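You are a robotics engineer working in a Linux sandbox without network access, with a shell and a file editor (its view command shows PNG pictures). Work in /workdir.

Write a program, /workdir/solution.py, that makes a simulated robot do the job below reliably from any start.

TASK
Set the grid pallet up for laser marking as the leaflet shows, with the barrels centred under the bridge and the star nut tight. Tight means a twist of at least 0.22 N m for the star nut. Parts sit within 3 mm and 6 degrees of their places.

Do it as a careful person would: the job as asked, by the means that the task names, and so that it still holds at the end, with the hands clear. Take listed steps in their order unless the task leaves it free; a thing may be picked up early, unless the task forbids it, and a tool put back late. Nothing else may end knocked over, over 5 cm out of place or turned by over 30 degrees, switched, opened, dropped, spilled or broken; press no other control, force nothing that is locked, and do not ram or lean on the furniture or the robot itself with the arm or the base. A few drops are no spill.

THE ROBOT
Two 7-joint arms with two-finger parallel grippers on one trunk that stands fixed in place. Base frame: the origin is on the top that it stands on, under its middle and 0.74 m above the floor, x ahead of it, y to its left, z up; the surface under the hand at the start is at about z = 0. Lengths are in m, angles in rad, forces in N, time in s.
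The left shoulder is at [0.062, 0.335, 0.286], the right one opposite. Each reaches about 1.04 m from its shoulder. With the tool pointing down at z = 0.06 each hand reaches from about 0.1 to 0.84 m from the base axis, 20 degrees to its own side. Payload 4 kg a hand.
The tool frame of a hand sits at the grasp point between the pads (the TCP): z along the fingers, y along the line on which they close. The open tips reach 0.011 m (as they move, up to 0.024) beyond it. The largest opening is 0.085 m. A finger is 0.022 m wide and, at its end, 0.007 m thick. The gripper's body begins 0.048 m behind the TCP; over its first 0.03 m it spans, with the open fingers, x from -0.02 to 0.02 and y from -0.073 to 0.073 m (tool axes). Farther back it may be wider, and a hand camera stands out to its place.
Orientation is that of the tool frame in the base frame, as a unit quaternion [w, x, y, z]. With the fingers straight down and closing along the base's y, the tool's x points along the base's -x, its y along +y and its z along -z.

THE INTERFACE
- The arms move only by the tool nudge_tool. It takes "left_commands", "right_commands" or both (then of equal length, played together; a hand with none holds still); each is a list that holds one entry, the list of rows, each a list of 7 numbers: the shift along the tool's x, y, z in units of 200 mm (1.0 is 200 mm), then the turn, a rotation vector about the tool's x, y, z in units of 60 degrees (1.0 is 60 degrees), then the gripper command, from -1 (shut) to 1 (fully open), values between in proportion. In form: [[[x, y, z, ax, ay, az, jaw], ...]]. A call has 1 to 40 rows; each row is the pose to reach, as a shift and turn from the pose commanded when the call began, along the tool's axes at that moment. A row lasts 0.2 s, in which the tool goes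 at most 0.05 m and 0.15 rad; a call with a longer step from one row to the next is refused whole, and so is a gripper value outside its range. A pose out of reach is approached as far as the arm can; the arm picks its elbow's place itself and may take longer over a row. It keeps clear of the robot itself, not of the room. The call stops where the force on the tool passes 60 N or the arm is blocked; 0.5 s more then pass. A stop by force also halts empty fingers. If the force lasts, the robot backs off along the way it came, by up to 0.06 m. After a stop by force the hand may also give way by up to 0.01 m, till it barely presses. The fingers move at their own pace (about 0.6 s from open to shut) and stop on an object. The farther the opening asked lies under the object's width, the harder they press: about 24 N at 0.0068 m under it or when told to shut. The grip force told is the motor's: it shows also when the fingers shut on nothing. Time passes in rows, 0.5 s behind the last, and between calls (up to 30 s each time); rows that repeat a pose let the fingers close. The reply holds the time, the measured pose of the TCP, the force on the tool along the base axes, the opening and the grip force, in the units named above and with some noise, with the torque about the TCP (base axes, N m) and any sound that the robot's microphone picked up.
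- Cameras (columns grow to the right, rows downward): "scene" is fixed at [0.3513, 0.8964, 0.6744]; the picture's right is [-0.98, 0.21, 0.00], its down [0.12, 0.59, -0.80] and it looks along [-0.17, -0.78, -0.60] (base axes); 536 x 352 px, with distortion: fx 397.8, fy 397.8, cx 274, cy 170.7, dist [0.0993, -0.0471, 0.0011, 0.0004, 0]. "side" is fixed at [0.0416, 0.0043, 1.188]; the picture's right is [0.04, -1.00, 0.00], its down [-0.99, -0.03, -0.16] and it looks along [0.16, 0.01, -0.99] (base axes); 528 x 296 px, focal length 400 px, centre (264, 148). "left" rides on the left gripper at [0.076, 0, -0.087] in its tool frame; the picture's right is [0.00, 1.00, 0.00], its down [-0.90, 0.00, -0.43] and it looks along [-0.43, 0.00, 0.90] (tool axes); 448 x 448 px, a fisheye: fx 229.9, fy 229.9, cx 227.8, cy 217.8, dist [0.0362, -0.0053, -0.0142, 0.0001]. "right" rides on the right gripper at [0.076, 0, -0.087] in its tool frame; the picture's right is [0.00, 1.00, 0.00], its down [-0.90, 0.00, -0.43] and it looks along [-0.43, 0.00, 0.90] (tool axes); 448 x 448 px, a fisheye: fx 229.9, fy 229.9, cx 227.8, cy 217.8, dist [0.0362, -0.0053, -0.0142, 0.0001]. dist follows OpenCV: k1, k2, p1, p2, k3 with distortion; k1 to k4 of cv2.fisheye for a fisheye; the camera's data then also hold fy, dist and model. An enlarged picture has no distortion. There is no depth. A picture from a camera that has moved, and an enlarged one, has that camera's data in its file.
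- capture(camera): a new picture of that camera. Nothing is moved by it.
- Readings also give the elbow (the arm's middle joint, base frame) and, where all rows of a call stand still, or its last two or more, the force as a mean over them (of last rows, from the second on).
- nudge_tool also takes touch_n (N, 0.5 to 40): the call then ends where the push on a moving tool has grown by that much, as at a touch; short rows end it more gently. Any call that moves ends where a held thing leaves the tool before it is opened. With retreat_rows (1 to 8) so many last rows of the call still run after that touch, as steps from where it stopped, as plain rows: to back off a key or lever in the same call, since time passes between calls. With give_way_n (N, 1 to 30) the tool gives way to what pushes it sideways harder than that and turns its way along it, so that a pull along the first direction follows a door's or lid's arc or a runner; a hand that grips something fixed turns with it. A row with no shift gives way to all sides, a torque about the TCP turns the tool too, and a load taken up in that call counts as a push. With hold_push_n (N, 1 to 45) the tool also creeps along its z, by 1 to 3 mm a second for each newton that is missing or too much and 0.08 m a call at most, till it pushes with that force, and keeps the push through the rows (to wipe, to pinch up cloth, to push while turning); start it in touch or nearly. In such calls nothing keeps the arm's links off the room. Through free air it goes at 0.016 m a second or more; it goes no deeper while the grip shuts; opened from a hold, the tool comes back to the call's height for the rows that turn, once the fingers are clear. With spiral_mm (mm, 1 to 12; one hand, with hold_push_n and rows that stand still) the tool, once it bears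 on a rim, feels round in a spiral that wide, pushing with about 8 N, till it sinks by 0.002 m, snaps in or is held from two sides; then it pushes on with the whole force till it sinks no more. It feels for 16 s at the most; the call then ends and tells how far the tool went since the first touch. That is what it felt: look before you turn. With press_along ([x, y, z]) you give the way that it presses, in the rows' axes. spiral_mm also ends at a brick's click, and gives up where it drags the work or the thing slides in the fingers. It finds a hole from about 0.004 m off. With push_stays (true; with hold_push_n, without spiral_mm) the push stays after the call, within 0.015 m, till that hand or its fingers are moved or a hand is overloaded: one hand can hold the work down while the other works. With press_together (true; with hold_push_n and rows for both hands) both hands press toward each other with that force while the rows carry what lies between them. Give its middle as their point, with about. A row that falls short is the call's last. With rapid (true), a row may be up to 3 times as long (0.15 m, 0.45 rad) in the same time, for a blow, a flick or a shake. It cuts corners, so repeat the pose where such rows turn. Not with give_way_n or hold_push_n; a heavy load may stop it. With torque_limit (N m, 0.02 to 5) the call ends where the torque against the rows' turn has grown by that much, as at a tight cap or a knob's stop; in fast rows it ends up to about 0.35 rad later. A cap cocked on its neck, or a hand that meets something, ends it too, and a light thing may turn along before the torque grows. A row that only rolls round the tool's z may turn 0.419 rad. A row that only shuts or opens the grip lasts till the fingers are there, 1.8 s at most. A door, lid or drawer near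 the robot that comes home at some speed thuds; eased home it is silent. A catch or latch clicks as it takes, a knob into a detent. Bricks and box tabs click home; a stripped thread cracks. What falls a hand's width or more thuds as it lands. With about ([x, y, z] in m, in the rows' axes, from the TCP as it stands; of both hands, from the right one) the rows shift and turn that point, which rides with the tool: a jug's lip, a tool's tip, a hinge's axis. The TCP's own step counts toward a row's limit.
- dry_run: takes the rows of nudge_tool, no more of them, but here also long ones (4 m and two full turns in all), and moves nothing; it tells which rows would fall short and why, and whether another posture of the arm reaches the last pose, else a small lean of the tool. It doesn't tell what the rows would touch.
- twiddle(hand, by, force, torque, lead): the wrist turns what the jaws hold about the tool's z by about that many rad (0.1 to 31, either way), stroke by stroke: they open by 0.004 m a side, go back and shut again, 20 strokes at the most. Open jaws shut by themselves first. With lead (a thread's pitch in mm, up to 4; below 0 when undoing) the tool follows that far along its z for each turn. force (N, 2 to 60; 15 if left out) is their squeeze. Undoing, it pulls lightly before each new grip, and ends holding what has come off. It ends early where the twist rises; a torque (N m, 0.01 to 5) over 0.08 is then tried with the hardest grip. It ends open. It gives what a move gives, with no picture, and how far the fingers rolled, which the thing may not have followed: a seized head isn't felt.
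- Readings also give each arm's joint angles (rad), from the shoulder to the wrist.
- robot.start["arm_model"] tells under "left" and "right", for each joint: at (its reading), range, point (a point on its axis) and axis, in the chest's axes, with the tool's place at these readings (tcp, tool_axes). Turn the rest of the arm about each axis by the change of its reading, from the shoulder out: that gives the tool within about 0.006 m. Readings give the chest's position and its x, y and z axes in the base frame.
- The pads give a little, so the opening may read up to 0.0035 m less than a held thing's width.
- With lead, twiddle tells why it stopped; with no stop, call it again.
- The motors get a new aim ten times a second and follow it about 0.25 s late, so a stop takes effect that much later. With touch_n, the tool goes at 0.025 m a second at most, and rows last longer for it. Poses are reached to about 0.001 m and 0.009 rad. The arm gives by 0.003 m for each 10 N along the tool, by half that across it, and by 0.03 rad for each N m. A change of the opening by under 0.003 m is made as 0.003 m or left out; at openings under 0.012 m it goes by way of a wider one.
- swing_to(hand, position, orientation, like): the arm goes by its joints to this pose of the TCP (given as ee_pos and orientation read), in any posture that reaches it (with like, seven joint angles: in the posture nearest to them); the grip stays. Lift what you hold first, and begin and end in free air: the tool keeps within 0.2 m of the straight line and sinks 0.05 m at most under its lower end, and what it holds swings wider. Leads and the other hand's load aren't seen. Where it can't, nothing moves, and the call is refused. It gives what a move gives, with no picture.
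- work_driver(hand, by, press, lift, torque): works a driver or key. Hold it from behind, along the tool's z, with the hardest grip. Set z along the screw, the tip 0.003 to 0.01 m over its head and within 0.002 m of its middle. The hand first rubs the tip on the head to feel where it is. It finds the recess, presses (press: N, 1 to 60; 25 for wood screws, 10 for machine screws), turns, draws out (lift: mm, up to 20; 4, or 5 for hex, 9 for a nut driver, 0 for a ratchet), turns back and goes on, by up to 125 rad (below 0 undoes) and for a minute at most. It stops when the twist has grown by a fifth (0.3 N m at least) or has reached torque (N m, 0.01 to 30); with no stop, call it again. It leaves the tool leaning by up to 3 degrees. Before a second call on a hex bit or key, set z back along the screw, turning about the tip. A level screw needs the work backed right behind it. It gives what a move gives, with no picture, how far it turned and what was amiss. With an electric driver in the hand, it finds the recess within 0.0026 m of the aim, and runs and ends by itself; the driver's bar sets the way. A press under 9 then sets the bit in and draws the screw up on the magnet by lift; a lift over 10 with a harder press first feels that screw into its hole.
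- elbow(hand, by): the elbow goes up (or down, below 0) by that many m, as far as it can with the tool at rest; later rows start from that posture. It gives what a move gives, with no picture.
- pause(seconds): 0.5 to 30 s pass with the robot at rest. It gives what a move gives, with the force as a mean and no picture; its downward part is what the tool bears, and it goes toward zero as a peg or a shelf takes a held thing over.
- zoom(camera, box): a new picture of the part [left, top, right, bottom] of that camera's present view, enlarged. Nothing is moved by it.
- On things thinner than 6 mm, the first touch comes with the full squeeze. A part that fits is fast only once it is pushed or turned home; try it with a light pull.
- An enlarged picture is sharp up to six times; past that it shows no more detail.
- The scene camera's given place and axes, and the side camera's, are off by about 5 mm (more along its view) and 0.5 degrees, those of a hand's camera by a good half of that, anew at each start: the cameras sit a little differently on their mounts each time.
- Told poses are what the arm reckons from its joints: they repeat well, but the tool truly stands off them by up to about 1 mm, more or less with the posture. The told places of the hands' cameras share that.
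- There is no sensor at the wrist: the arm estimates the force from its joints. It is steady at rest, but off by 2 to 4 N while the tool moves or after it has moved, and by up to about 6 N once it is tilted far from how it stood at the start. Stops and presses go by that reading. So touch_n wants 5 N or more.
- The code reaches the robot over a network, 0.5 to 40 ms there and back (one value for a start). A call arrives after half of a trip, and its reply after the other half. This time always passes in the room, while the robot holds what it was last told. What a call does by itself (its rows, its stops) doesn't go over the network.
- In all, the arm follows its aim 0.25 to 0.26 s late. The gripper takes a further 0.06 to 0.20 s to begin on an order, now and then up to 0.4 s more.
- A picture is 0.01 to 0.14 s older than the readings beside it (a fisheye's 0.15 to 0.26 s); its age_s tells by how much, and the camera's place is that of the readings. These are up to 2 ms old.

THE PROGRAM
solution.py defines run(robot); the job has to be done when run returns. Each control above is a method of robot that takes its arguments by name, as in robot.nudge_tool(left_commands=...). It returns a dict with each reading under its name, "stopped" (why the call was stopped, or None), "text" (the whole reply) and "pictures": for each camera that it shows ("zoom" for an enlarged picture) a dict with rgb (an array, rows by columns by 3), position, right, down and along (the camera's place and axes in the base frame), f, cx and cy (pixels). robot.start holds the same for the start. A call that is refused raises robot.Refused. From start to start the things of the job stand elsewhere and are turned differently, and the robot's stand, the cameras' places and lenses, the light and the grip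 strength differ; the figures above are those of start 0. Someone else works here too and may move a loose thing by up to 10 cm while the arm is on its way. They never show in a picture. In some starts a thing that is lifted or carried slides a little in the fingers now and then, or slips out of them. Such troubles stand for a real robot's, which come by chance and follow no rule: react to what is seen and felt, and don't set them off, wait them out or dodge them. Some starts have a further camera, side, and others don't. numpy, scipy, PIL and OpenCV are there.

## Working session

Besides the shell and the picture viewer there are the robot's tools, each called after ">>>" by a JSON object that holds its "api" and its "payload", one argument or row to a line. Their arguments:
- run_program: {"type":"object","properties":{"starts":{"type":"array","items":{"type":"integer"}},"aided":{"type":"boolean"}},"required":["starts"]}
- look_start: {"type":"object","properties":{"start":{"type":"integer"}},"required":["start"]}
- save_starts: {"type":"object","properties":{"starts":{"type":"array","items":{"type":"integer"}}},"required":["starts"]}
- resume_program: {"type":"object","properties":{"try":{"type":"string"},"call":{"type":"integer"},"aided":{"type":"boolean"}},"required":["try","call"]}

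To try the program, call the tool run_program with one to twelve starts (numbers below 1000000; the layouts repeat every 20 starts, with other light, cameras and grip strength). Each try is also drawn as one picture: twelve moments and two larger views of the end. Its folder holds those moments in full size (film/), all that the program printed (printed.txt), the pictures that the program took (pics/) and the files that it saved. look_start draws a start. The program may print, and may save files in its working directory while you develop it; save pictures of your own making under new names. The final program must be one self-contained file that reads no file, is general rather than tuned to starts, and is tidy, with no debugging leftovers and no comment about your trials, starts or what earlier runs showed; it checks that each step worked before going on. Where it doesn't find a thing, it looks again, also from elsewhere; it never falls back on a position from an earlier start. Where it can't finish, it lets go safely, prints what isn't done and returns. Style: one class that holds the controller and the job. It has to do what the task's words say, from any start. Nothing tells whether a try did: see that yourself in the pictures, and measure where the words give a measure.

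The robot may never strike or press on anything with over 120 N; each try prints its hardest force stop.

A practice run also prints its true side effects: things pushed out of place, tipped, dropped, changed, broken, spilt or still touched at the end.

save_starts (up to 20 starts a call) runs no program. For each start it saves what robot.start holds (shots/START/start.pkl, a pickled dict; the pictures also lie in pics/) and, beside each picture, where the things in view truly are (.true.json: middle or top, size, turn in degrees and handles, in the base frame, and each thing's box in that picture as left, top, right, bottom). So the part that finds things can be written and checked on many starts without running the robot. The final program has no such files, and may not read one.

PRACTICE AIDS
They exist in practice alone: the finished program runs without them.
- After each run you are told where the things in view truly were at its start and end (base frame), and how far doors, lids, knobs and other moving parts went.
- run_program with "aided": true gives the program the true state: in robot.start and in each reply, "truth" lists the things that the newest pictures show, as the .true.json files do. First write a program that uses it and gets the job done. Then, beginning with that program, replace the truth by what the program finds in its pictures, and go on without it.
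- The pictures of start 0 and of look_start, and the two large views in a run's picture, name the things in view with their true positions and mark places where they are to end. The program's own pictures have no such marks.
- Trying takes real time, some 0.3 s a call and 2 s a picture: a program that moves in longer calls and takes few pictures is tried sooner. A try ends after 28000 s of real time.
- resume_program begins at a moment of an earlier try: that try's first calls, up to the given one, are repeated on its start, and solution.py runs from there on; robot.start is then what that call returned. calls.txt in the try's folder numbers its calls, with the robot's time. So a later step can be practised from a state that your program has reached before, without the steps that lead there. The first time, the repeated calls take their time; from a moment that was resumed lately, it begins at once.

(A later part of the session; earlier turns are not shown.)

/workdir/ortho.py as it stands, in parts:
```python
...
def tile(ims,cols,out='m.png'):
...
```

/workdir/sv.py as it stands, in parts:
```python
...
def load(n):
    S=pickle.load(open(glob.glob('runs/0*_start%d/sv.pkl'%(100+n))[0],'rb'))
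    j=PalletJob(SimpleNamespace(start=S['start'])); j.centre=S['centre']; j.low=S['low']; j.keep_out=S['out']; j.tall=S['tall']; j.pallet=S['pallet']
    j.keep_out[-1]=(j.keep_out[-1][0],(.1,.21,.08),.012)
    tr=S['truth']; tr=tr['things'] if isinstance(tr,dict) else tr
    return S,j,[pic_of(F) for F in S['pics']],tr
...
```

```bash
cd /workdir; cat > pv.py <<'E'
import glob,json,cv2,numpy as np,re,sys
from PIL import Image
from ortho import tile
run,a,b,cols,sz=sys.argv[1],int(sys.argv[2]),int(sys.argv[3]),int(sys.argv[4]),int(sys.argv[5]); st=int(sys.argv[6]) if len(sys.argv)>6 else 1
def n(f): return int(re.match(r'(\d+)',f.split('/')[-1])[1])
fs=[f for f in sorted(glob.glob('runs/%s*/pics/*.png'%run),key=n) if a<=n(f)<=b][::st]
ims=[]
for f in fs:
    im=cv2.resize(np.array(Image.open(f).convert('RGB')),(sz,sz),interpolation=cv2.INTER_AREA)
    j=json.load(open(f[:-4]+'.json')); p=np.array(j['position']); al=np.array(j['along']); q=p+al*(0.02-p[2])/al[2]
    cv2.putText(im,'%d (%d,%d)'%(n(f),q[0]*1e3,q[1]*1e3),(2,12),0,0.42,(255,255,0)); ims.append(im)
tile(ims,cols)
E
python3 pv.py 052_start311 70 382 9 160; cp m.png m1.png; python3 pv.py 052_start311 411 900 15 110; cp m.png m_side.png
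```

```text
(no output)
```

View /workdir/m1.png

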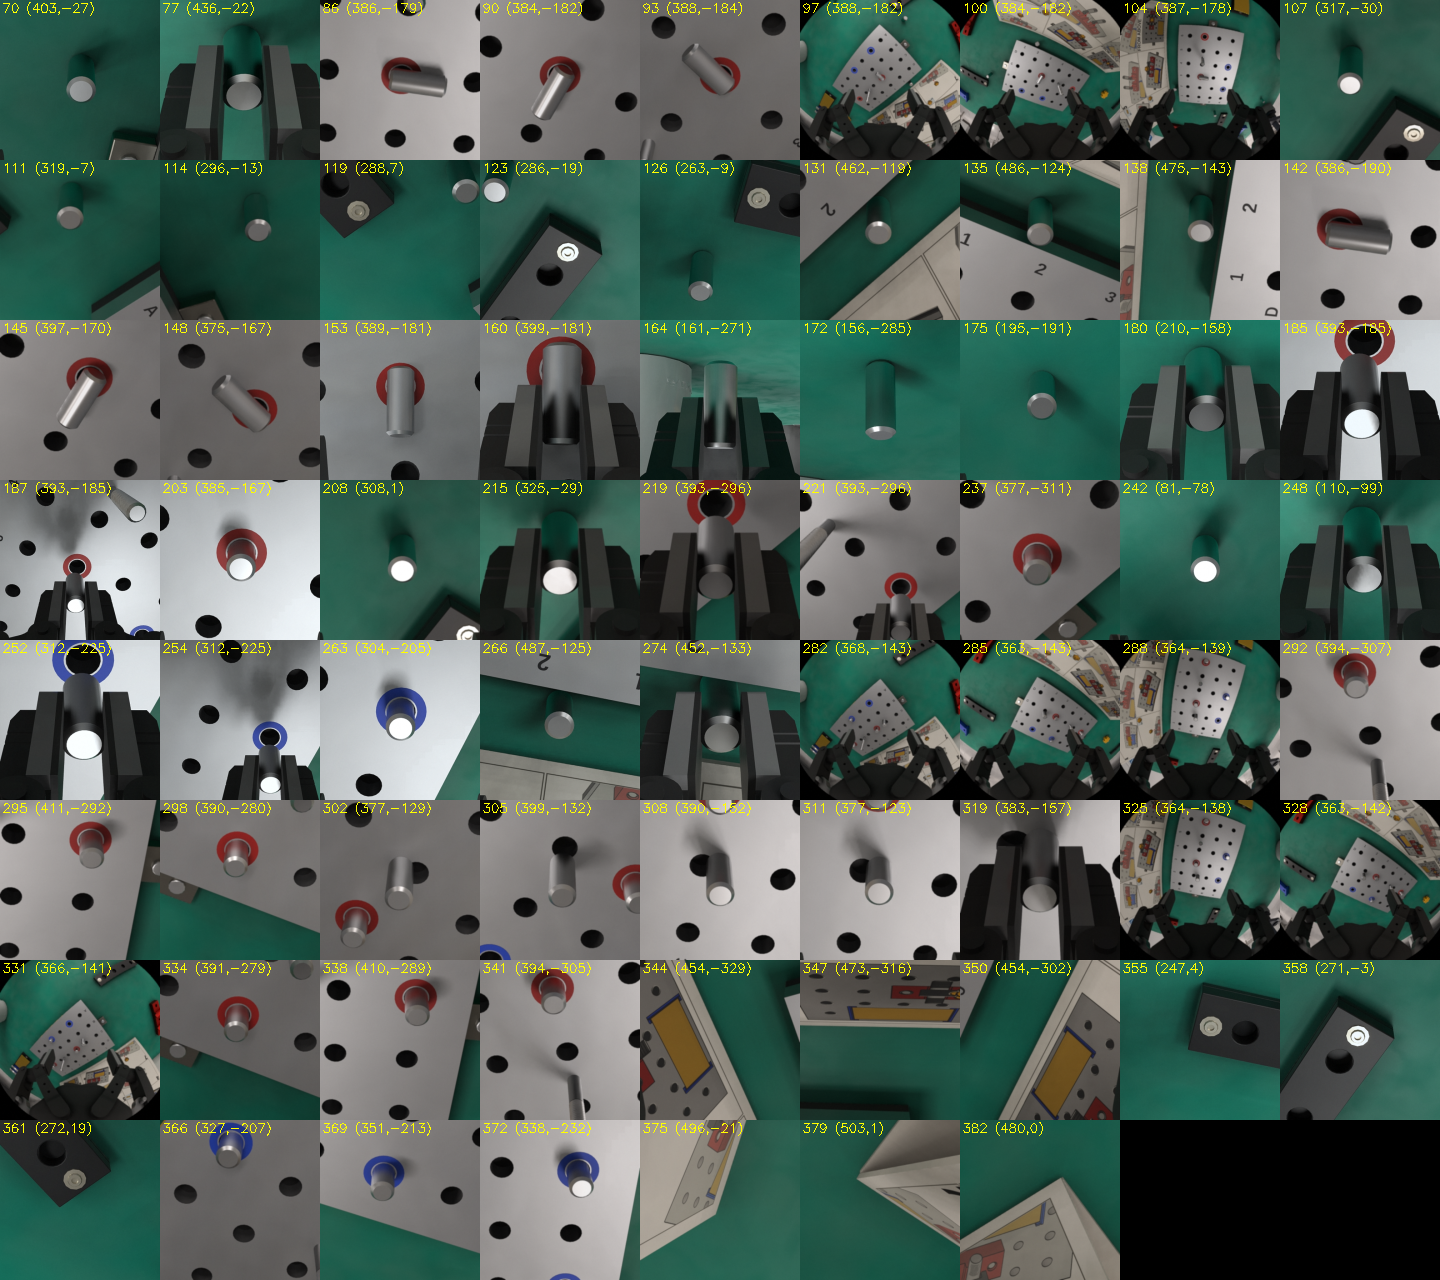

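View /workdir/m_side.png

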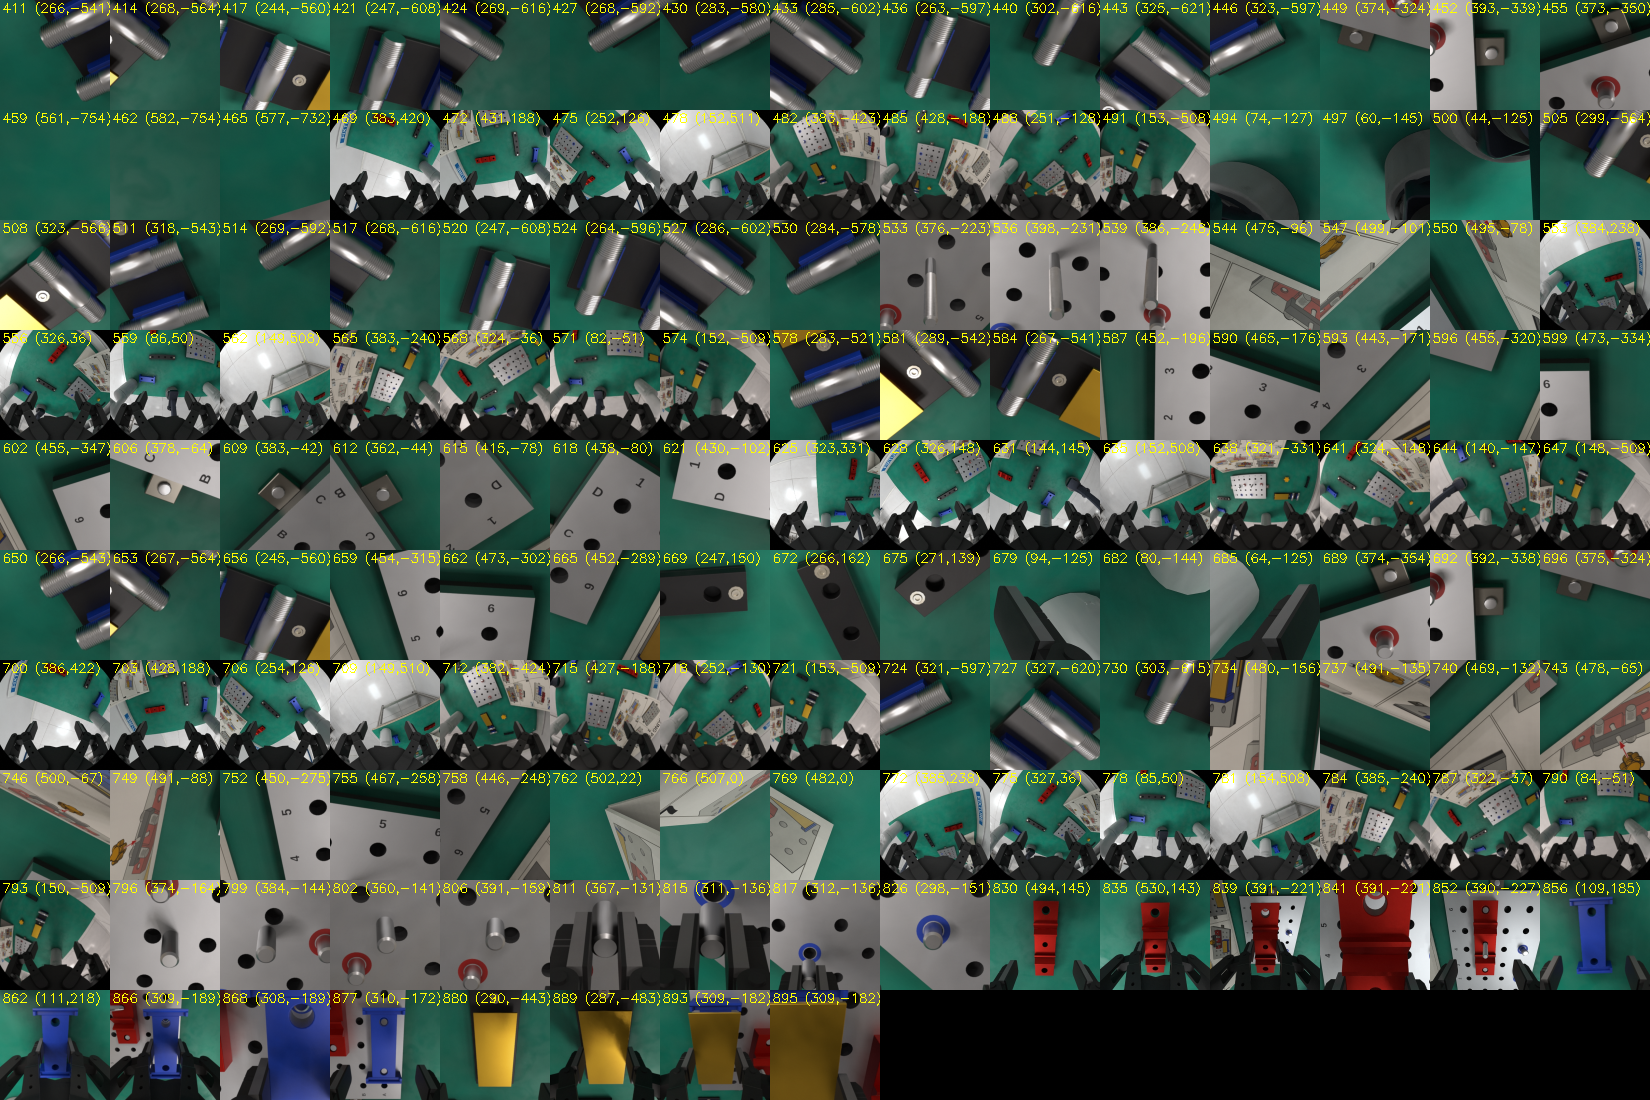

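```bash
cd /workdir && cmp solution.py final_a.py && echo same && wc -l solution.py && grep -n -i -E "open\(|pickle|truth|debug|dbg|imwrite|start [0-9]|trial|run [0-9]" solution.py | head -20; grep -n "def " solution.py
```

```text
same
1596 solution.py
29:def shift(x=0.0, y=0.0, z=0.0):
35:def turn(axis, angle):
43:def twist(step):
52:def step_between(start, end):
58:def apply(pose, points):
62:def heading(pose):
66:def apart(a, b):
71:def hand_pose(point, yaw, lean=0.0):
76:def tip_reach(width):
81:def packed(boxes):
86:def box_distance(points, boxes):
94:def rod(start, end, radius):
102:def finger_boxes(tool, width):
112:def hand_balls(width):
128:def brick(x0, x1, y, z0, z1):
133:def circle(radius, z, x=0.0, y=0.0):
139:def lathed(*rings, x=0.0, y=0.0):
144:def bore(radius, x):
149:def both_ends(*solids):
153:def shape(name, solids, rims, colour, rests=(), period=np.pi, roll=2 * np.pi, **more):
175:def jaw(axes, width, offsets, heights):
182:def spokes(count, first=0.0):
187:def boxes_of(kind, pose):
194:def levelled(kind, pose, up):
201:def rolled(kind, pose):
206:def variants(kind, poses):
211:def bottom_of(kind, pose):
215:def on_end(kind, pose):
220:def loose_part(kind, pose, seen_by="left"):
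287:def project(picture, points):
299:def in_view(picture, points, margin=0.0):
316:def colour_at(picture, points, image=None):
325:def colour_maps(rgb, pixel):
327:    def ramp(value, low, high):
357:def stencils(kind, pose, cell):
377:def search(pictures, kind, rests, centre, reach, cell=0.002):
391:    def from_above(colour, height, unseen):
417:def mat_round(pictures, kind, pose):
424:def skin(kind, count):
437:def locate(pictures, kind, centre, solid):
458:    def merit(middles, turns):
486:def outline(picture, kind, pose):
488:    def normals_of(pixels):
520:def edge_finder(picture, kind, pose, blur):
534:    def strength(pixels, normals):
544:def fit(pictures, kind, guess, frame, span, trust):
553:    def edges(step):
559:    def pixels_at(steps, index, points):
564:    def pull(step, index, points, normals):
569:    def settle(step):
620:def refit(pictures, kind, pose, span, rise=0.0):
632:def lengthwise(pictures, kind, pose, share):
658:def hover(pose):
663:def lifted(pose, height):
667:def close_to(a, b, distance, angle):
672:def paced(way, pace):
684:def lean_of(pose):
688:def upright_for(grip, goals):
695:def clasps(grip, width, body, surface):
703:def shallow(kind, grip, width):
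708:def middle_of(thing):
712:def top_of(thing):
716:def around(kind, pose):
724:    def __init__(self, robot):
757:    def call(self, control, **arguments):
765:    def tool(self, hand):
770:    def wrist(self, pose):
773:    def posture(self, hand, pose):
785:    def joint_room(self, hand, pose):
790:    def elbow(self, hand, pose):
794:    def arm_rods(self, hand, pose):
799:    def on_bench(self, but=None):
804:    def obstacles(self, hand, but=None):
809:    def balls(self, hand):
818:    def gaps(self, hand, poses, balls, obstacles):
829:    def lookout(self, hand, index):
836:    def swing(self, hand, pose):
845:    def follow(self, hand, poses, **options):
856:    def slide(self, hand, goal, pace=0.02, **options):
863:    def settle(self, hand, goal, within=0.0003):
873:    def lower(self, hand, height, pace, force):
879:    def set_jaws(self, hand, width):
883:    def arc(self, hand, start, goal, inward):
885:        def polar(pose):
899:    def raised(self, hand, way, least):
912:    def route(self, hand, goal, floors):
924:    def travel(self, hand, goal):
949:    def park(self, hand):
954:    def picture(self, hand, data, aim=None):
970:    def look(self, hand, points=None):
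985:    def screened(self, pictures, point, but=None):
993:    def look_round(self, yaw):
1004:    def look_about(self, point, height, points=None):
1027:    def find_bench(self):
1067:    def calibrate(self, hand, pallet):
1083:        def misses(guess):
1106:    def vacant(self, kind, pose):
1113:    def identify(self, kind, point, guesses, again=True):
1134:    def seek(self, kind, pictures, centre, reach, lost=None):
1139:        def near(a, b):
1164:    def lose(self, thing, point=None):
1171:    def measure(self, thing, pictures, span=0.008):
1184:    def examine(self, thing):
1191:    def cost(self, hand, pose, width, openings, obstacles):
1210:    def grips(self, thing, jaws, leans):
1231:    def best_release(self, hand, grip, width, goals, obstacles):
1242:    def plan(self, thing, goals, obstacles, jaws, leans=LEANS):
1265:    def free_spots(self, hand, thing, rest):
1276:    def pushes(self, thing):
1298:    def next_move(self, thing, step):
1323:    def holds(self, thing):
1328:    def push_out(self, thing):
1343:    def take(self, thing, step):
1385:    def measure_grip(self, thing, lifted=True):
1400:    def measure_goal(self, hand, goal):
1412:    def set_down(self, hand, goal, step=None):
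1450:    def let_go(self, hand):
1461:    def lay_aside(self, hand):
1471:    def recover(self, hand, goal):
1483:    def tighten(self, hand):
1498:    def steps(self):
1514:    def sits(self, thing, step):
1522:    def work_on(self, step):
1551:    def review(self, steps):
1566:    def run(self):
1584:    def withdraw(self):
1595:def run(robot):
```

```bash
cd /workdir && cat src/d_job.py | sed -n 1,520p
```

```text
# ----------------------------------------------------------------------------------------- job

CRUISE = 0.16                   # height of the TCP on its way over the bench
OPEN = 0.085
STEEP_LEANS = [0.6, -0.6, 0.79, -0.79, 0.97, -0.97]         # of the hand, for a quarter turn of a part
LEANS = [0.0, 0.12, -0.12, 0.25, -0.25, 0.4, -0.4, 0.7, -0.7, 0.87, -0.87, *STEEP_LEANS]
LOOKOUTS = [(0.0, 0.36), (-0.6, 0.42), (-1.15, 0.3), (1.1, 0.3)]            # outward bearing and radius
LOOK_YAWS = (0.0, 1.2, -1.2)    # how the cameras are turned there in the first and in further rounds
GRID_VIEWS = [(-1.9, 0.22), (-1.2, 0.115), (1.9, 0.115), (1.2, 0.22),       # yaw and height
              (0.6, 0.16), (-0.6, 0.16), (-1.6, 0.16), (1.6, 0.16)]
SHIFTS = [(0, 0), (0, 0.002), (0, 0.006), (0.007, 0.001), (-0.007, 0.001)]  # of a grip: aside and up
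KNUCKLES = [(x, 0, -0.045, 0.016) for x in (-0.006, 0.006)]                 # balls between the fingers
AWKWARD, HOPELESS = 8.0, 30.0   # the cost of a move that may well fail, and of one not worth trying
FAINT, SURE = 0.36, 0.45        # shares of a sought part's edges that make a find
WIDELY = 0.016                  # how far from its place a part is sought that may have been moved
BENCH = (0.33, 0.55)            # how far from its middle things may lie
TWIST = 0.33                    # N m on the star nut, half as much again as the job asks


def hover(pose):
    """Where the hand stands to look at what it takes or has left at this pose."""
    return shift(z=0.035) @ pose @ shift(z=-0.04)


def lifted(pose, height):
    return shift(z=max(height - pose[2, 3], 0.0)) @ pose


def close_to(a, b, distance, angle):
    step = step_between(a, b)
    return np.linalg.norm(step[:3]) < distance and np.linalg.norm(step[3:]) < angle


def paced(way, pace):
    """Poses along a way, at most `pace` apart, and closer together at both ends."""
    steps = np.array([step_between(a, b) for a, b in zip(way, way[1:])])
    rows = np.r_[0, np.cumsum(np.maximum(np.linalg.norm(steps[:, :3], axis=1) / pace,
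                                         np.linalg.norm(steps[:, 3:], axis=1) / 0.125) + 1e-6)]
    count = int(rows[-1]) + 3
    speed = np.minimum(np.minimum(np.arange(count), np.arange(count)[::-1]) + 1, 3)
    places = np.interp(np.cumsum(speed) / speed.sum() * rows[-1], rows, np.arange(len(way)))
    legs = np.minimum(places.astype(int), len(steps) - 1)
    return [way[leg] @ twist(steps[leg] * (place - leg)) for leg, place in zip(legs, places)]


def lean_of(pose):
    return np.arctan2(-pose[2, 0], -pose[2, 2])


def upright_for(grip, goals):
    """The goals, without repeats, at which a hand that holds a part so has its fingers down."""
    poses = goals @ grip
    usable = np.flatnonzero((poses[:, 2, 2] < -0.55) & (np.abs(poses[:, 2, 1]) < 0.05))
    return goals[usable[np.unique(poses[usable, :3, :3].round(2).reshape(-1, 9), True, axis=0)[1]]]


def clasps(grip, width, body, surface):
    """Whether the fingers can shut this far on a part, given as boxes and as points, the palm clear of it."""
    palm = np.array(KNUCKLES + [ball for ball in hand_balls(width) if ball[3] > 0.015])
    x, y, z = apply(np.linalg.inv(grip), surface).T
    return ((box_distance(apply(grip, palm[:, :3]), body).min(axis=1) > palm[:, 3]).all()
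            and (np.abs(y[(np.abs(x) < 0.013) & (z < tip_reach(width))]) < width / 2 + 0.0015).all())


def shallow(kind, grip, width):
    """How much deeper the finger tips have to go lest they ride up over the thin tag."""
    return max(apply(grip, (0, 0, tip_reach(width)))[2] + 0.002, 0.0) if kind is TAG else 0.0


def middle_of(thing):
    return apply(thing.pose, thing.kind.middle)


def top_of(thing):
    return apply(thing.pose, thing.kind.corners)[:, 2].max()


def around(kind, pose):
    """Points that frame a part at this pose."""
    return apply(pose, (kind.corners - kind.middle) * 1.2 + kind.middle)


class PalletJob:
    """Drives the two arms and sets the pallet up."""

    def __init__(self, robot):
        self.robot = robot
        self.readings = dict(robot.start)
        model = robot.start["arm_model"]
        axes = [*model["left"]["point"][1::2], model["left"]["tcp"]]
        self.links = np.linalg.norm(np.diff(axes, axis=0), axis=1)
        self.shoulder = {hand: np.add([*model[hand]["point"][0][:2], 0],
                                      robot.start["chest position"]) for hand in HANDS}
        self.opening = {hand: OPEN for hand in HANDS}
        # boxes of the stand and the arms' bases, later also of the leaflet and the wall
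        self.tall = [rod((0, 0, 0), (0, 0, 0.05), 0.05), rod((0, 0, 0.09), (-0.16, 0, 0.73), 0.025),
                     (shift(-0.012, 0, 0.085), (0.088, 0.03, 0.01), 0.0)]
        self.tall += [rod(point * (1, 1, 0), point, 0.052) for point in self.shoulder.values()]
        self.sight = {}             # the TCP in the axes of each hand's camera
        self.correction = {hand: np.eye(4) for hand in HANDS}     # of the told camera pose
        self.gain = {hand: np.ones(3) for hand in HANDS}          # white balance
        self.first_views = {hand: self.picture(hand, dict(robot.start["pictures"][hand]))
                            for hand in HANDS}
        self.centre = None          # of the bench
        self.pallet = {}            # its pose, as each hand finds it
        self.by_tint = None         # its holes, from the bluest ring to the reddest
        self.low = []               # boxes of the pallet, its stud, the rack and the tray
        self.keep_out = [rod(point * (1, 1, 0), point, 0.064)      # where no loose part can lie
                         for point in self.shoulder.values()]
        self.things = []
        self.held = None
        self.doubts = []            # places that were searched closely, with the kind sought
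        self.tried = []             # tool poses not to be chosen again, with a distance and an angle
        self.headroom = 0.0         # the height that clears a missing part if it still stands on end
        self.shaken = False         # whether what lies on the pallet needs another look

    # ------------------------------------------------------------------------------------ arms

    def call(self, control, **arguments):
        """Works a control of the arms; gives why it was stopped or refused, or else an empty text."""
        try:
            self.readings.update(getattr(self.robot, control)(**arguments))
        except self.robot.Refused:
            return "refused"
        return self.readings["stopped"] or ""

    def tool(self, hand):
        pose = shift(*self.readings[hand + "_ee_pos"])
        pose[:3, :3] = Rotation.from_quat(np.roll(self.readings[hand + "_orientation"], -1)).as_matrix()
        return pose

    def wrist(self, pose):
        return pose[:3, 3] - self.links[2] * pose[:3, 2]

    def posture(self, hand, pose):
        """Bearing, lift, bend and the three wrist angles that give this pose with the elbow up."""
        upper, fore, _ = self.links
        reach = self.wrist(pose) - self.shoulder[hand]
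        bend = np.arccos(np.clip((reach @ reach - upper ** 2 - fore ** 2) / (2 * upper * fore), -1, 1))
        bearing = np.arctan2(reach[1], reach[0])
        lift = (np.arctan2(np.hypot(*reach[:2]), reach[2])
                - np.arctan2(fore * np.sin(bend), upper + fore * np.cos(bend)))
        rest = turn("y", -lift - bend) @ turn("z", -bearing) @ pose @ turn("z", np.pi)
        return np.array([bearing, lift, bend, np.arctan2(rest[1, 2], rest[0, 2]),
                         np.arccos(rest[2, 2]), np.arctan2(rest[2, 1], -rest[2, 0])])

    def joint_room(self, hand, pose):
        """How far the joint nearest to the end of its range is from it."""
        _, _, bend, roll, pitch, spin = self.posture(hand, pose)
        return min(2.5 - bend, bend - 0.3, 2.0 - pitch, pitch - 0.15, 2.9 - abs(roll), 2.9 - abs(spin))

    def elbow(self, hand, pose):
        bearing, lift = self.posture(hand, pose)[:2]
        return self.shoulder[hand] + apply(turn("z", bearing) @ turn("y", lift), (0, 0, self.links[0]))

    def arm_rods(self, hand, pose):
        elbow, wrist = self.elbow(hand, pose), self.wrist(pose)
        return [rod(self.shoulder[hand], elbow, 0.055), rod(elbow, wrist, 0.055),
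                rod(wrist, pose[:3, 3], 0.1)]

    def on_bench(self, but=None):
        """Boxes of all that lies on the bench."""
        return self.low + [box for thing in self.things if thing is not but and thing is not self.held
                           for box in boxes_of(thing.kind, thing.pose)]

    def obstacles(self, hand, but=None):
        """What this hand must keep clear of while the other one is parked."""
        parked = self.arm_rods(OTHER[hand], self.lookout(OTHER[hand], -1))
        return packed(self.tall + parked + self.on_bench(but))

    def balls(self, hand):
        """Balls in the tool frame that fill the hand and the part in it."""
        if not self.held:
            return hand_balls(self.opening[hand])
        kind = self.held.kind
        grid = itertools.product(*[np.linspace(-half, half, int(half / 0.008) + 2) for half in kind.half])
        load = apply(np.linalg.inv(self.held.grip), kind.middle + np.array(list(grid)))
        return np.vstack([hand_balls(self.held.width), np.c_[load, np.zeros(len(load))]])

    def gaps(self, hand, poses, balls, obstacles):
        """Room left between each obstacle, the bench last, and the hand and forearm at these poses."""
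        centres = []
        for pose in poses:
            centres += [apply(pose, balls[:, :3]),
                        np.linspace(self.wrist(pose), self.elbow(hand, pose), 4)]
        centres = np.vstack(centres)
        radii = np.tile(np.r_[balls[:, 3], np.full(4, 0.05)], len(poses))
        room = box_distance(centres, obstacles) - 1.3 * radii[:, None]
        return np.r_[room.min(axis=0), (centres[:, 2] - 1.5 * radii)[radii > 0.01].min()]

    def lookout(self, hand, index):
        """A pose high over the bench; the last of them is the hand's parking place."""
        bearing, radius = LOOKOUTS[index]
        bearing *= SIDE[hand]
        x, y = self.shoulder[hand][:2] + radius * np.array([np.cos(bearing), np.sin(bearing)])
        return hand_pose((x, y, 0.3), bearing)

    def swing(self, hand, pose):
        """Goes to a pose by the joints, which brings the elbow up; tells whether there was a way."""
        bearing, lift, bend, roll, pitch, spin = self.posture(hand, pose)
        side = SIDE[hand]
        return not self.call(
            "swing_to", hand=hand, position=pose[:3, 3].tolist(),
            orientation=np.roll(Rotation.from_matrix(pose[:3, :3]).as_quat(), 1).tolist(),
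            like=[-side * bearing, lift, 0.0, bend, side * roll, pitch, side * spin])

    def follow(self, hand, poses, **options):
        """Plays poses as rows; tells whether they ran to their end."""
        for first in range(0, len(poses), 40):
            tool, batch = self.tool(hand), poses[first:first + 40]
            rows = [[*(step_between(tool, pose) / np.repeat([0.2, np.pi / 3], 3)).tolist(),
                     2 * self.opening[hand] / OPEN - 1] for pose in batch]
            stopped = self.call("nudge_tool", **{hand + "_commands": [rows]}, **options)
            if stopped or not close_to(self.tool(hand), batch[-1], 0.006, 0.05):
                return False
        return True

    def slide(self, hand, goal, pace=0.02, **options):
        """Goes straight to a pose, by `pace` a row."""
        start = self.tool(hand)
        step = step_between(start, goal)
        count = int(max(np.linalg.norm(step[:3]) / pace, np.linalg.norm(step[3:]) / 0.1)) + 1
        return self.follow(hand, start @ twist(np.linspace(0, step, count + 1)[1:]), **options)

    def settle(self, hand, goal, within=0.0003):
        """Goes to a pose nearby and works off what the sticking joints miss it by."""
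        self.slide(hand, goal, 0.01)
        for tries in range(12):
            tool = self.tool(hand)
            miss = step_between(tool, goal)
            if max(apart(tool, goal), 0.06 * np.linalg.norm(miss[3:])) < within * (1 + tries / 12):
                break
            self.follow(hand, [tool @ twist(0.6 * miss)])

    def lower(self, hand, height, pace, force):
        """Goes straight down to a height, or until it meets this force; gives the way left."""
        tool = self.tool(hand)
        self.slide(hand, shift(z=height - tool[2, 3]) @ tool, pace, touch_n=force)
        return self.tool(hand)[2, 3] - height

    def set_jaws(self, hand, width):
        self.opening[hand] = min(width, OPEN)
        self.follow(hand, [self.tool(hand)] * 2)

    def arc(self, hand, start, goal, inward):
        """Poses round the shoulder from one pose to another, bowed inward."""
        def polar(pose):
            x, y, _ = self.wrist(pose) - self.shoulder[hand]
            bearing = np.arctan2(y, x)
            return bearing, np.hypot(x, y), heading(turn("z", -bearing) @ pose), lean_of(pose)

        ends, poses = np.array([polar(start), polar(goal)]), []
        for share in np.linspace(0, 1, 25)[1:-1]:
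            bearing, radius, yaw, lean = ends[0] + share * (ends[1] - ends[0])
            radius = max(radius - min(2 * np.sin(np.pi * share), 1.0) * inward, min(radius, 0.27))
            wrist = self.shoulder[hand] + (radius * np.cos(bearing), radius * np.sin(bearing), 0)
            pose = hand_pose(wrist, bearing + yaw, lean) @ shift(z=self.links[2])
            poses.append(shift(z=-pose[2, 3]) @ pose)
        return [start, *poses, goal]

    def raised(self, hand, way, least):
        """The way at such heights that the hand and its load pass over all that lies on the bench."""
        balls, heights = self.balls(hand), []
        bench = packed(self.on_bench() + [(shift(z=-1), (2, 2, 1.02), 0.0)])
        for pose in way:
            pose = lifted(pose, least)
            while (box_distance(apply(pose, balls[:, :3]), bench).min(axis=1) - balls[:, 3]).min() < 0.018:
                pose = shift(z=0.005) @ pose
            heights.append(pose[2, 3])
        along = np.r_[0, np.cumsum([apart(a, b) for a, b in zip(way, way[1:])])]
        slopes = np.array(heights) - 0.6 * np.maximum(np.abs(along - along[:, None]) - 0.03, 0)
        return [lifted(pose, height) for pose, height in zip(way, slopes.max(axis=1))]

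    def route(self, hand, goal, floors):
        """The way to a pose, no lower than one of these heights, that leaves room enough."""
        start, obstacles, best = self.tool(hand), self.obstacles(hand), (-np.inf, [])
        for least, inward in itertools.product(floors, (0, 0.06, 0.14, -0.08)):
            if best[0] > 0.01 or close_to(lifted(start, 1), lifted(goal, 1), 0.015, 0.2):
                break
            way = self.raised(hand, self.arc(hand, start, goal, inward), least)
            room = min(self.gaps(hand, way[1:-1], self.balls(hand), obstacles).min(),
                       0.02 + min(self.joint_room(hand, pose) for pose in way) / 5)
            best = max(best, (room - 0.01 * least, way), key=lambda option: option[0])
        return [start, *best[1], goal]

    def travel(self, hand, goal):
        """Rises, goes round what is in the way and comes down to a pose; tells whether it got there.

        Where the arm falls short or its shoulder winds up, it backs off, unwinds at its parking
        place and tries a higher way, at last by its joints.
        """
        other, home = OTHER[hand], self.lookout(hand, -1)
        if apart(self.tool(other), self.lookout(other, -1)) > 0.02 and self.pallet:
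            self.park(other)
        pace = 0.024 if self.held else 0.036
        lowest = [0.04, CRUISE] if self.held else [max(CRUISE, self.headroom)]
        for attempt, floors in enumerate((lowest + [0.24, 0.32], [0.24, 0.32], [0.3])):
            if attempt:
                self.slide(hand, lifted(self.tool(hand) @ shift(z=-0.03), 0.2))
                if self.follow(hand, paced(self.route(hand, home, floors), pace)):
                    self.swing(hand, home)
            if attempt == 2 and not self.swing(hand, lifted(goal, 0.3)):
                break
            if self.follow(hand, paced(self.route(hand, goal, floors), pace)):
                if attempt or np.abs(self.readings[hand + "_joint angles"][:3]).max() < 2.7:
                    return True
            if self.held and not self.holds(self.held):
                break
        return False

    def park(self, hand):
        self.travel(hand, self.lookout(hand, -1))

    # --------------------------------------------------------------------------------- looking

    def picture(self, hand, data, aim=None):
        """A picture with its camera's true pose and colours, and with what blocks its view."""
        if "tool" not in data:
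            data["tool"], data["width"] = self.tool(hand), self.readings[hand + "_width"]
        pose, tcp = np.eye(4), data["tool"][:3, 3]
        pose[:3, :3] = np.c_[data["right"], data["down"], data["along"]]
        sight = self.sight.setdefault(hand, (tcp - data["position"]) @ pose[:3, :3])
        pose[:3, 3] = tcp - pose[:3, :3] @ sight
        rgb = np.float32(data["rgb"] * self.gain[hand])
        distance = pose[2, 3] if aim is None else np.linalg.norm(aim - pose[:3, 3])
        return SimpleNamespace(
            hand=hand, data=data, rgb=rgb, maps=colour_maps(rgb, distance / data["f"]), f=data["f"],
            cx=data["cx"], cy=data["cy"], fisheye=data["dist"] if data.get("model") == "fisheye" else None,
            pose=pose @ self.correction[hand],
            blinds=finger_boxes(data["tool"], data["width"]) + self.tall)

    def look(self, hand, points=None):
        """A picture of the hand's camera, enlarged round the points if there are any."""
        self.call("pause", seconds=0.5)
        if points is None:
            return self.picture(hand, dict(self.robot.capture(camera=hand)["pictures"][hand]))
        view = self.first_views[hand]
        pixels = project(view, apply(view.data["tool"] @ np.linalg.inv(self.tool(hand)), points))
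        size = np.array(view.rgb.shape[1::-1]) - 1
        low, high = np.clip(pixels.min(axis=0), 0, size), np.clip(pixels.max(axis=0), 0, size)
        half = np.clip(max(high - low) / 2 + 8, 38, 150)
        middle = np.clip((low + high) / 2, half, size - half)
        box = [int(value) for value in (*(middle - half), *(middle + half))]
        data = dict(self.robot.zoom(camera=hand, box=box)["pictures"]["zoom"])
        return self.picture(hand, data, points.mean(axis=0))

    def screened(self, pictures, point, but=None):
        """The pictures, with the known things near a point added to what blocks their view."""
        boxes = self.on_bench(but)
        near = box_distance(np.array([point]), packed(boxes))[0] < 0.12
        boxes = [(shift(z=-0.0015) @ pose, *size) for pose, *size in itertools.compress(boxes, near)]
        return [SimpleNamespace(**{**vars(picture), "blinds": picture.blinds + boxes})
                for picture in pictures]

    def look_round(self, yaw):
        """Pictures of the whole bench, with the cameras turned by a yaw but for the parking places."""
        pictures = []
        for hand in HANDS:
            self.opening[hand] = OPEN
            for index in range(len(LOOKOUTS)):
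                turned = turn("z", SIDE[hand] * yaw if index < len(LOOKOUTS) - 1 else 0)
                self.travel(hand, self.lookout(hand, index) @ turned)
                pictures.append(self.look(hand))
        return pictures

    def look_about(self, point, height, points=None):
        """Pictures of one place from three sides, taken from as near to it as a hand gets."""
        options, height = [], max(height, self.headroom)
        for hand in HANDS:
            x, y = point[:2] - self.shoulder[hand][:2]
            bearing, obstacles = np.arctan2(y, x), self.obstacles(hand)
            for radius in np.arange(0.3, 0.75, 0.02):
                above = apply(turn("z", bearing), (radius, 0, height)) + self.shoulder[hand] * (1, 1, 0)
                poses = [hand_pose(above, bearing + yaw) @ shift(0.03) for yaw in (-1.9, 0.0, 1.9)]
                room = min(self.gaps(hand, poses, hand_balls(OPEN), obstacles).min() - 0.005,
                           min(self.joint_room(hand, pose) for pose in poses))
                options.append((abs(radius - np.hypot(x, y)) + 0.05 * radius + 100 * max(-room, 0),
                                hand, poses))
        _, hand, poses = min(options, key=lambda option: option[0])
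        self.opening[hand] = OPEN
        if self.posture(hand, self.tool(hand))[5] * self.posture(hand, poses[0])[5] < 0:
            poses.reverse()
        pictures = []
        for pose in poses:
            self.travel(hand, pose)
            pictures.append(self.look(hand, points))
        return pictures

    def find_bench(self):
        """Finds the pallet, the leaflet and the parts, and calibrates the cameras."""
        for hand in HANDS:
            self.swing(hand, self.lookout(hand, 0))
        pictures = []
        for yaw in LOOK_YAWS:
            pictures += self.look_round(yaw)
            places = search(pictures, PALLET, PALLET.rests, (0.35, 0.0), (0.3, 0.5), 0.003)
            if places:
                break
        else:
            raise RuntimeError("the pallet was not found")
        pallet = places[0][1]
        x, y = pallet[:2, 3]
        self.centre = x - 0.04, y
        for picture in pictures:
            picture.blinds += boxes_of(PALLET, pallet)
        self.tall.append((shift(x + 0.375, y, 0.5), (0.02, 1.0, 0.5), 0.0))      # the wall
        for _, leaflet in search(pictures, LEAFLET, [np.eye(4)], (x + 0.2, y), (0.15, 0.5), 0.003)[:1]:
            self.tall.append((leaflet @ turn("y", 0.5) @ shift(z=0.15), (0, 0.21, 0.15), 0.003))
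            self.keep_out.append((leaflet @ shift(0.105), (0.1, 0.232, 0.08), 0.0))
        self.low += boxes_of(PALLET, pallet)
        for hand in HANDS[::-1]:
            self.calibrate(hand, pallet)
        self.low = boxes_of(PALLET, self.pallet["left"])
        pictures = [self.picture(picture.hand, picture.data) for picture in pictures]
        for kind in (RACK, TRAY):
            for _, pose in search(pictures, kind, kind.rests, self.centre, BENCH, 0.003):
                if self.vacant(kind, pose):
                    self.low += boxes_of(kind, pose)
                    self.keep_out += boxes_of(kind, shift(z=0.003) @ pose)
                    break
        for kind, count in KIT:
            places = search(pictures, kind, [shift(z=kind.stand) @ kind.rests[0]], self.centre, BENCH)
            places.sort(key=lambda place: -place[0] - 0.4 * mat_round(pictures, kind, place[1]))
            for _, pose in places:
                if count and self.vacant(kind, pose):
                    self.things.append(loose_part(kind, pose))
                    count -= 1

    def calibrate(self, hand, pallet):
        """Looks at the hole grid from several sides for the camera's true pose and the pallet's."""
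        bearing = np.arctan2(*(pallet[:3, 3] - self.shoulder[hand])[1::-1])
        views = []
        for yaw, height in GRID_VIEWS:
            self.travel(hand, hand_pose((*pallet[:2, 3], height), bearing + yaw) @ shift(-0.04))
            picture = self.look(hand, apply(pallet, HOLES * (1.1, 1.1, 1)))
            seen, share = fit([picture], PALLET, pallet, pallet, (0.014, 0.014, 0, 0, 0, 0.06),
                              (0.02, 0.02, 0.02, 0.03, 0.03, 0.1))
            if share > 0.35:
                views.append((picture, seen))
            if len(views) == 4:
                break
        if len(views) < 2:
            raise RuntimeError("the pallet's holes could not be made out")

        def misses(guess):
            grid = apply(shift(*guess[6:8]) @ turn("z", guess[8]), HOLES)
            result = [guess[:3] / 0.004, guess[3:6] / 0.006]
            for picture, seen in views:
                camera = picture.pose @ twist(guess[:6])
                rays = apply(np.linalg.inv(picture.pose) @ seen, HOLES) @ camera[:3, :3].T
                met = camera[:3, 3] + rays * (TOP - camera[2, 3]) / rays[:, 2:]
                result.append((met - grid)[:, :2].ravel() / MM)
            return np.concatenate(result)

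        best = least_squares(misses, np.r_[np.zeros(6), pallet[:2, 3], heading(pallet)], x_scale=MM).x
        self.correction[hand] = twist(best[:6])
        self.pallet[hand] = shift(*best[6:8]) @ turn("z", best[8])
        face = np.median([colour_at(picture, apply(seen, HOLES + (0.015, 0.015, 0)))
                          for picture, seen in views], axis=(0, 1))
        self.gain[hand] = face.mean() / face
        rings = np.stack([circle(9, 20, *at) for at in GRID])
        tints = []
        for picture, seen in views:
            red, _, blue = np.moveaxis(colour_at(picture, apply(seen, rings)).mean(axis=1), -1, 0)
            tints.append(np.log(red / blue))
        self.by_tint = HOLES[np.argsort(np.median(tints, axis=0))]

    def vacant(self, kind, pose):
        """Whether a thing could rest here, beside or upon all that is known."""
        middle, bottom = apply(pose, kind.middle), bottom_of(kind, pose)
        free = box_distance(middle[None], packed(self.keep_out + self.tall + self.on_bench())).min()
        borne = box_distance(np.array([(*middle[:2], bottom)]), packed(self.on_bench())).min()
        return free > min(kind.half) / 2 - 0.002 and (borne < 0.012 or bottom < kind.stand + 0.005)

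    def identify(self, kind, point, guesses, again=True):
        """Looks closely at a place; gives the share of a part's edges seen there, and the part."""
        size = np.linalg.norm(kind.half) + 0.01
        pictures = self.screened(self.look_about(point, 0.125, point + circle(size / MM, 0)), point)
        solid = packed([(shift(z=-0.001) @ pose, *sizes) for pose, *sizes in self.on_bench()])
        options = [locate(pictures, kind, point, solid)]
        guesses = guesses + [rolled(kind, guess) for guess in guesses if abs(guess[2, 1]) > 0.7]
        options += [refit(pictures, kind, guess, 0.012) for guess in guesses]
        for hole in apply(self.pallet[pictures[0].hand], HOLES) if kind is PIN else []:
            if np.hypot(*(hole - point)[:2]) < 0.012:
                options.append(fit(pictures, PIN, shift(*hole) @ shift(z=-SOCKET), shift(*hole),
                                   np.zeros(6), np.repeat([0.0005, 0.01], 3)))
        plain = np.inf if kind in (PIN, BARREL) else 0.6       # no other thing passes for it so well
        share, pose = max(((share * (share > plain or self.vacant(kind, pose)), pose)
                           for pose, share in options),
                          key=lambda option: option[0] + 0.04 * (option[1][2, 2] > 0.9))   # few turn over
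        middle = apply(pose, kind.middle)
        if again and share > 0.28 and np.hypot(*(middle - point)[:2]) > 0.02:
            return self.identify(kind, middle, [pose], False)
        return share, loose_part(kind, pose, pictures[0].hand)

    def seek(self, kind, pictures, centre, reach, lost=None):
        """Looks closely at the likeliest places of a missing part in these pictures, and lists it.

        Where the lost part was itself a faint find, only a sure one is taken in its stead.
        """
        def near(a, b):
            return np.hypot(*(a - b)[:2]) < 0.02

        rests = [shift(z=height) @ rest for rest in kind.rests for height in {0, kind.stand, 0.02, 0.04}
                 if apply(rest, kind.middle)[2] < 0.025]
        found = [(0.6, middle_of(lost), lost.pose if lost.turns else None)] if lost else []
        found += [(score + 0.15 * mat_round(pictures, kind, pose) ** 4, apply(pose, kind.middle), pose)
                  for score, pose in search(pictures, kind, rests, centre, reach) if self.vacant(kind, pose)]
        places = []
        for score, point, _ in sorted(found, key=lambda place: -place[0]):
            if not any(near(point, other) for _, other in places):
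                doubts = sum(sought is kind and near(point, other) for sought, other in self.doubts)
                places.append((score - 0.15 * doubts, point))
        best = SURE if lost and lost.faint else FAINT, None
        for _, point in sorted(places, key=lambda place: -place[0])[:5]:
            self.doubts.append((kind, point))
            guesses = [pose for _, middle, pose in found if pose is not None and near(point, middle)][:6]
            best = max(best, self.identify(kind, point, guesses), key=lambda option: option[0])
            if best[0] > SURE:
```

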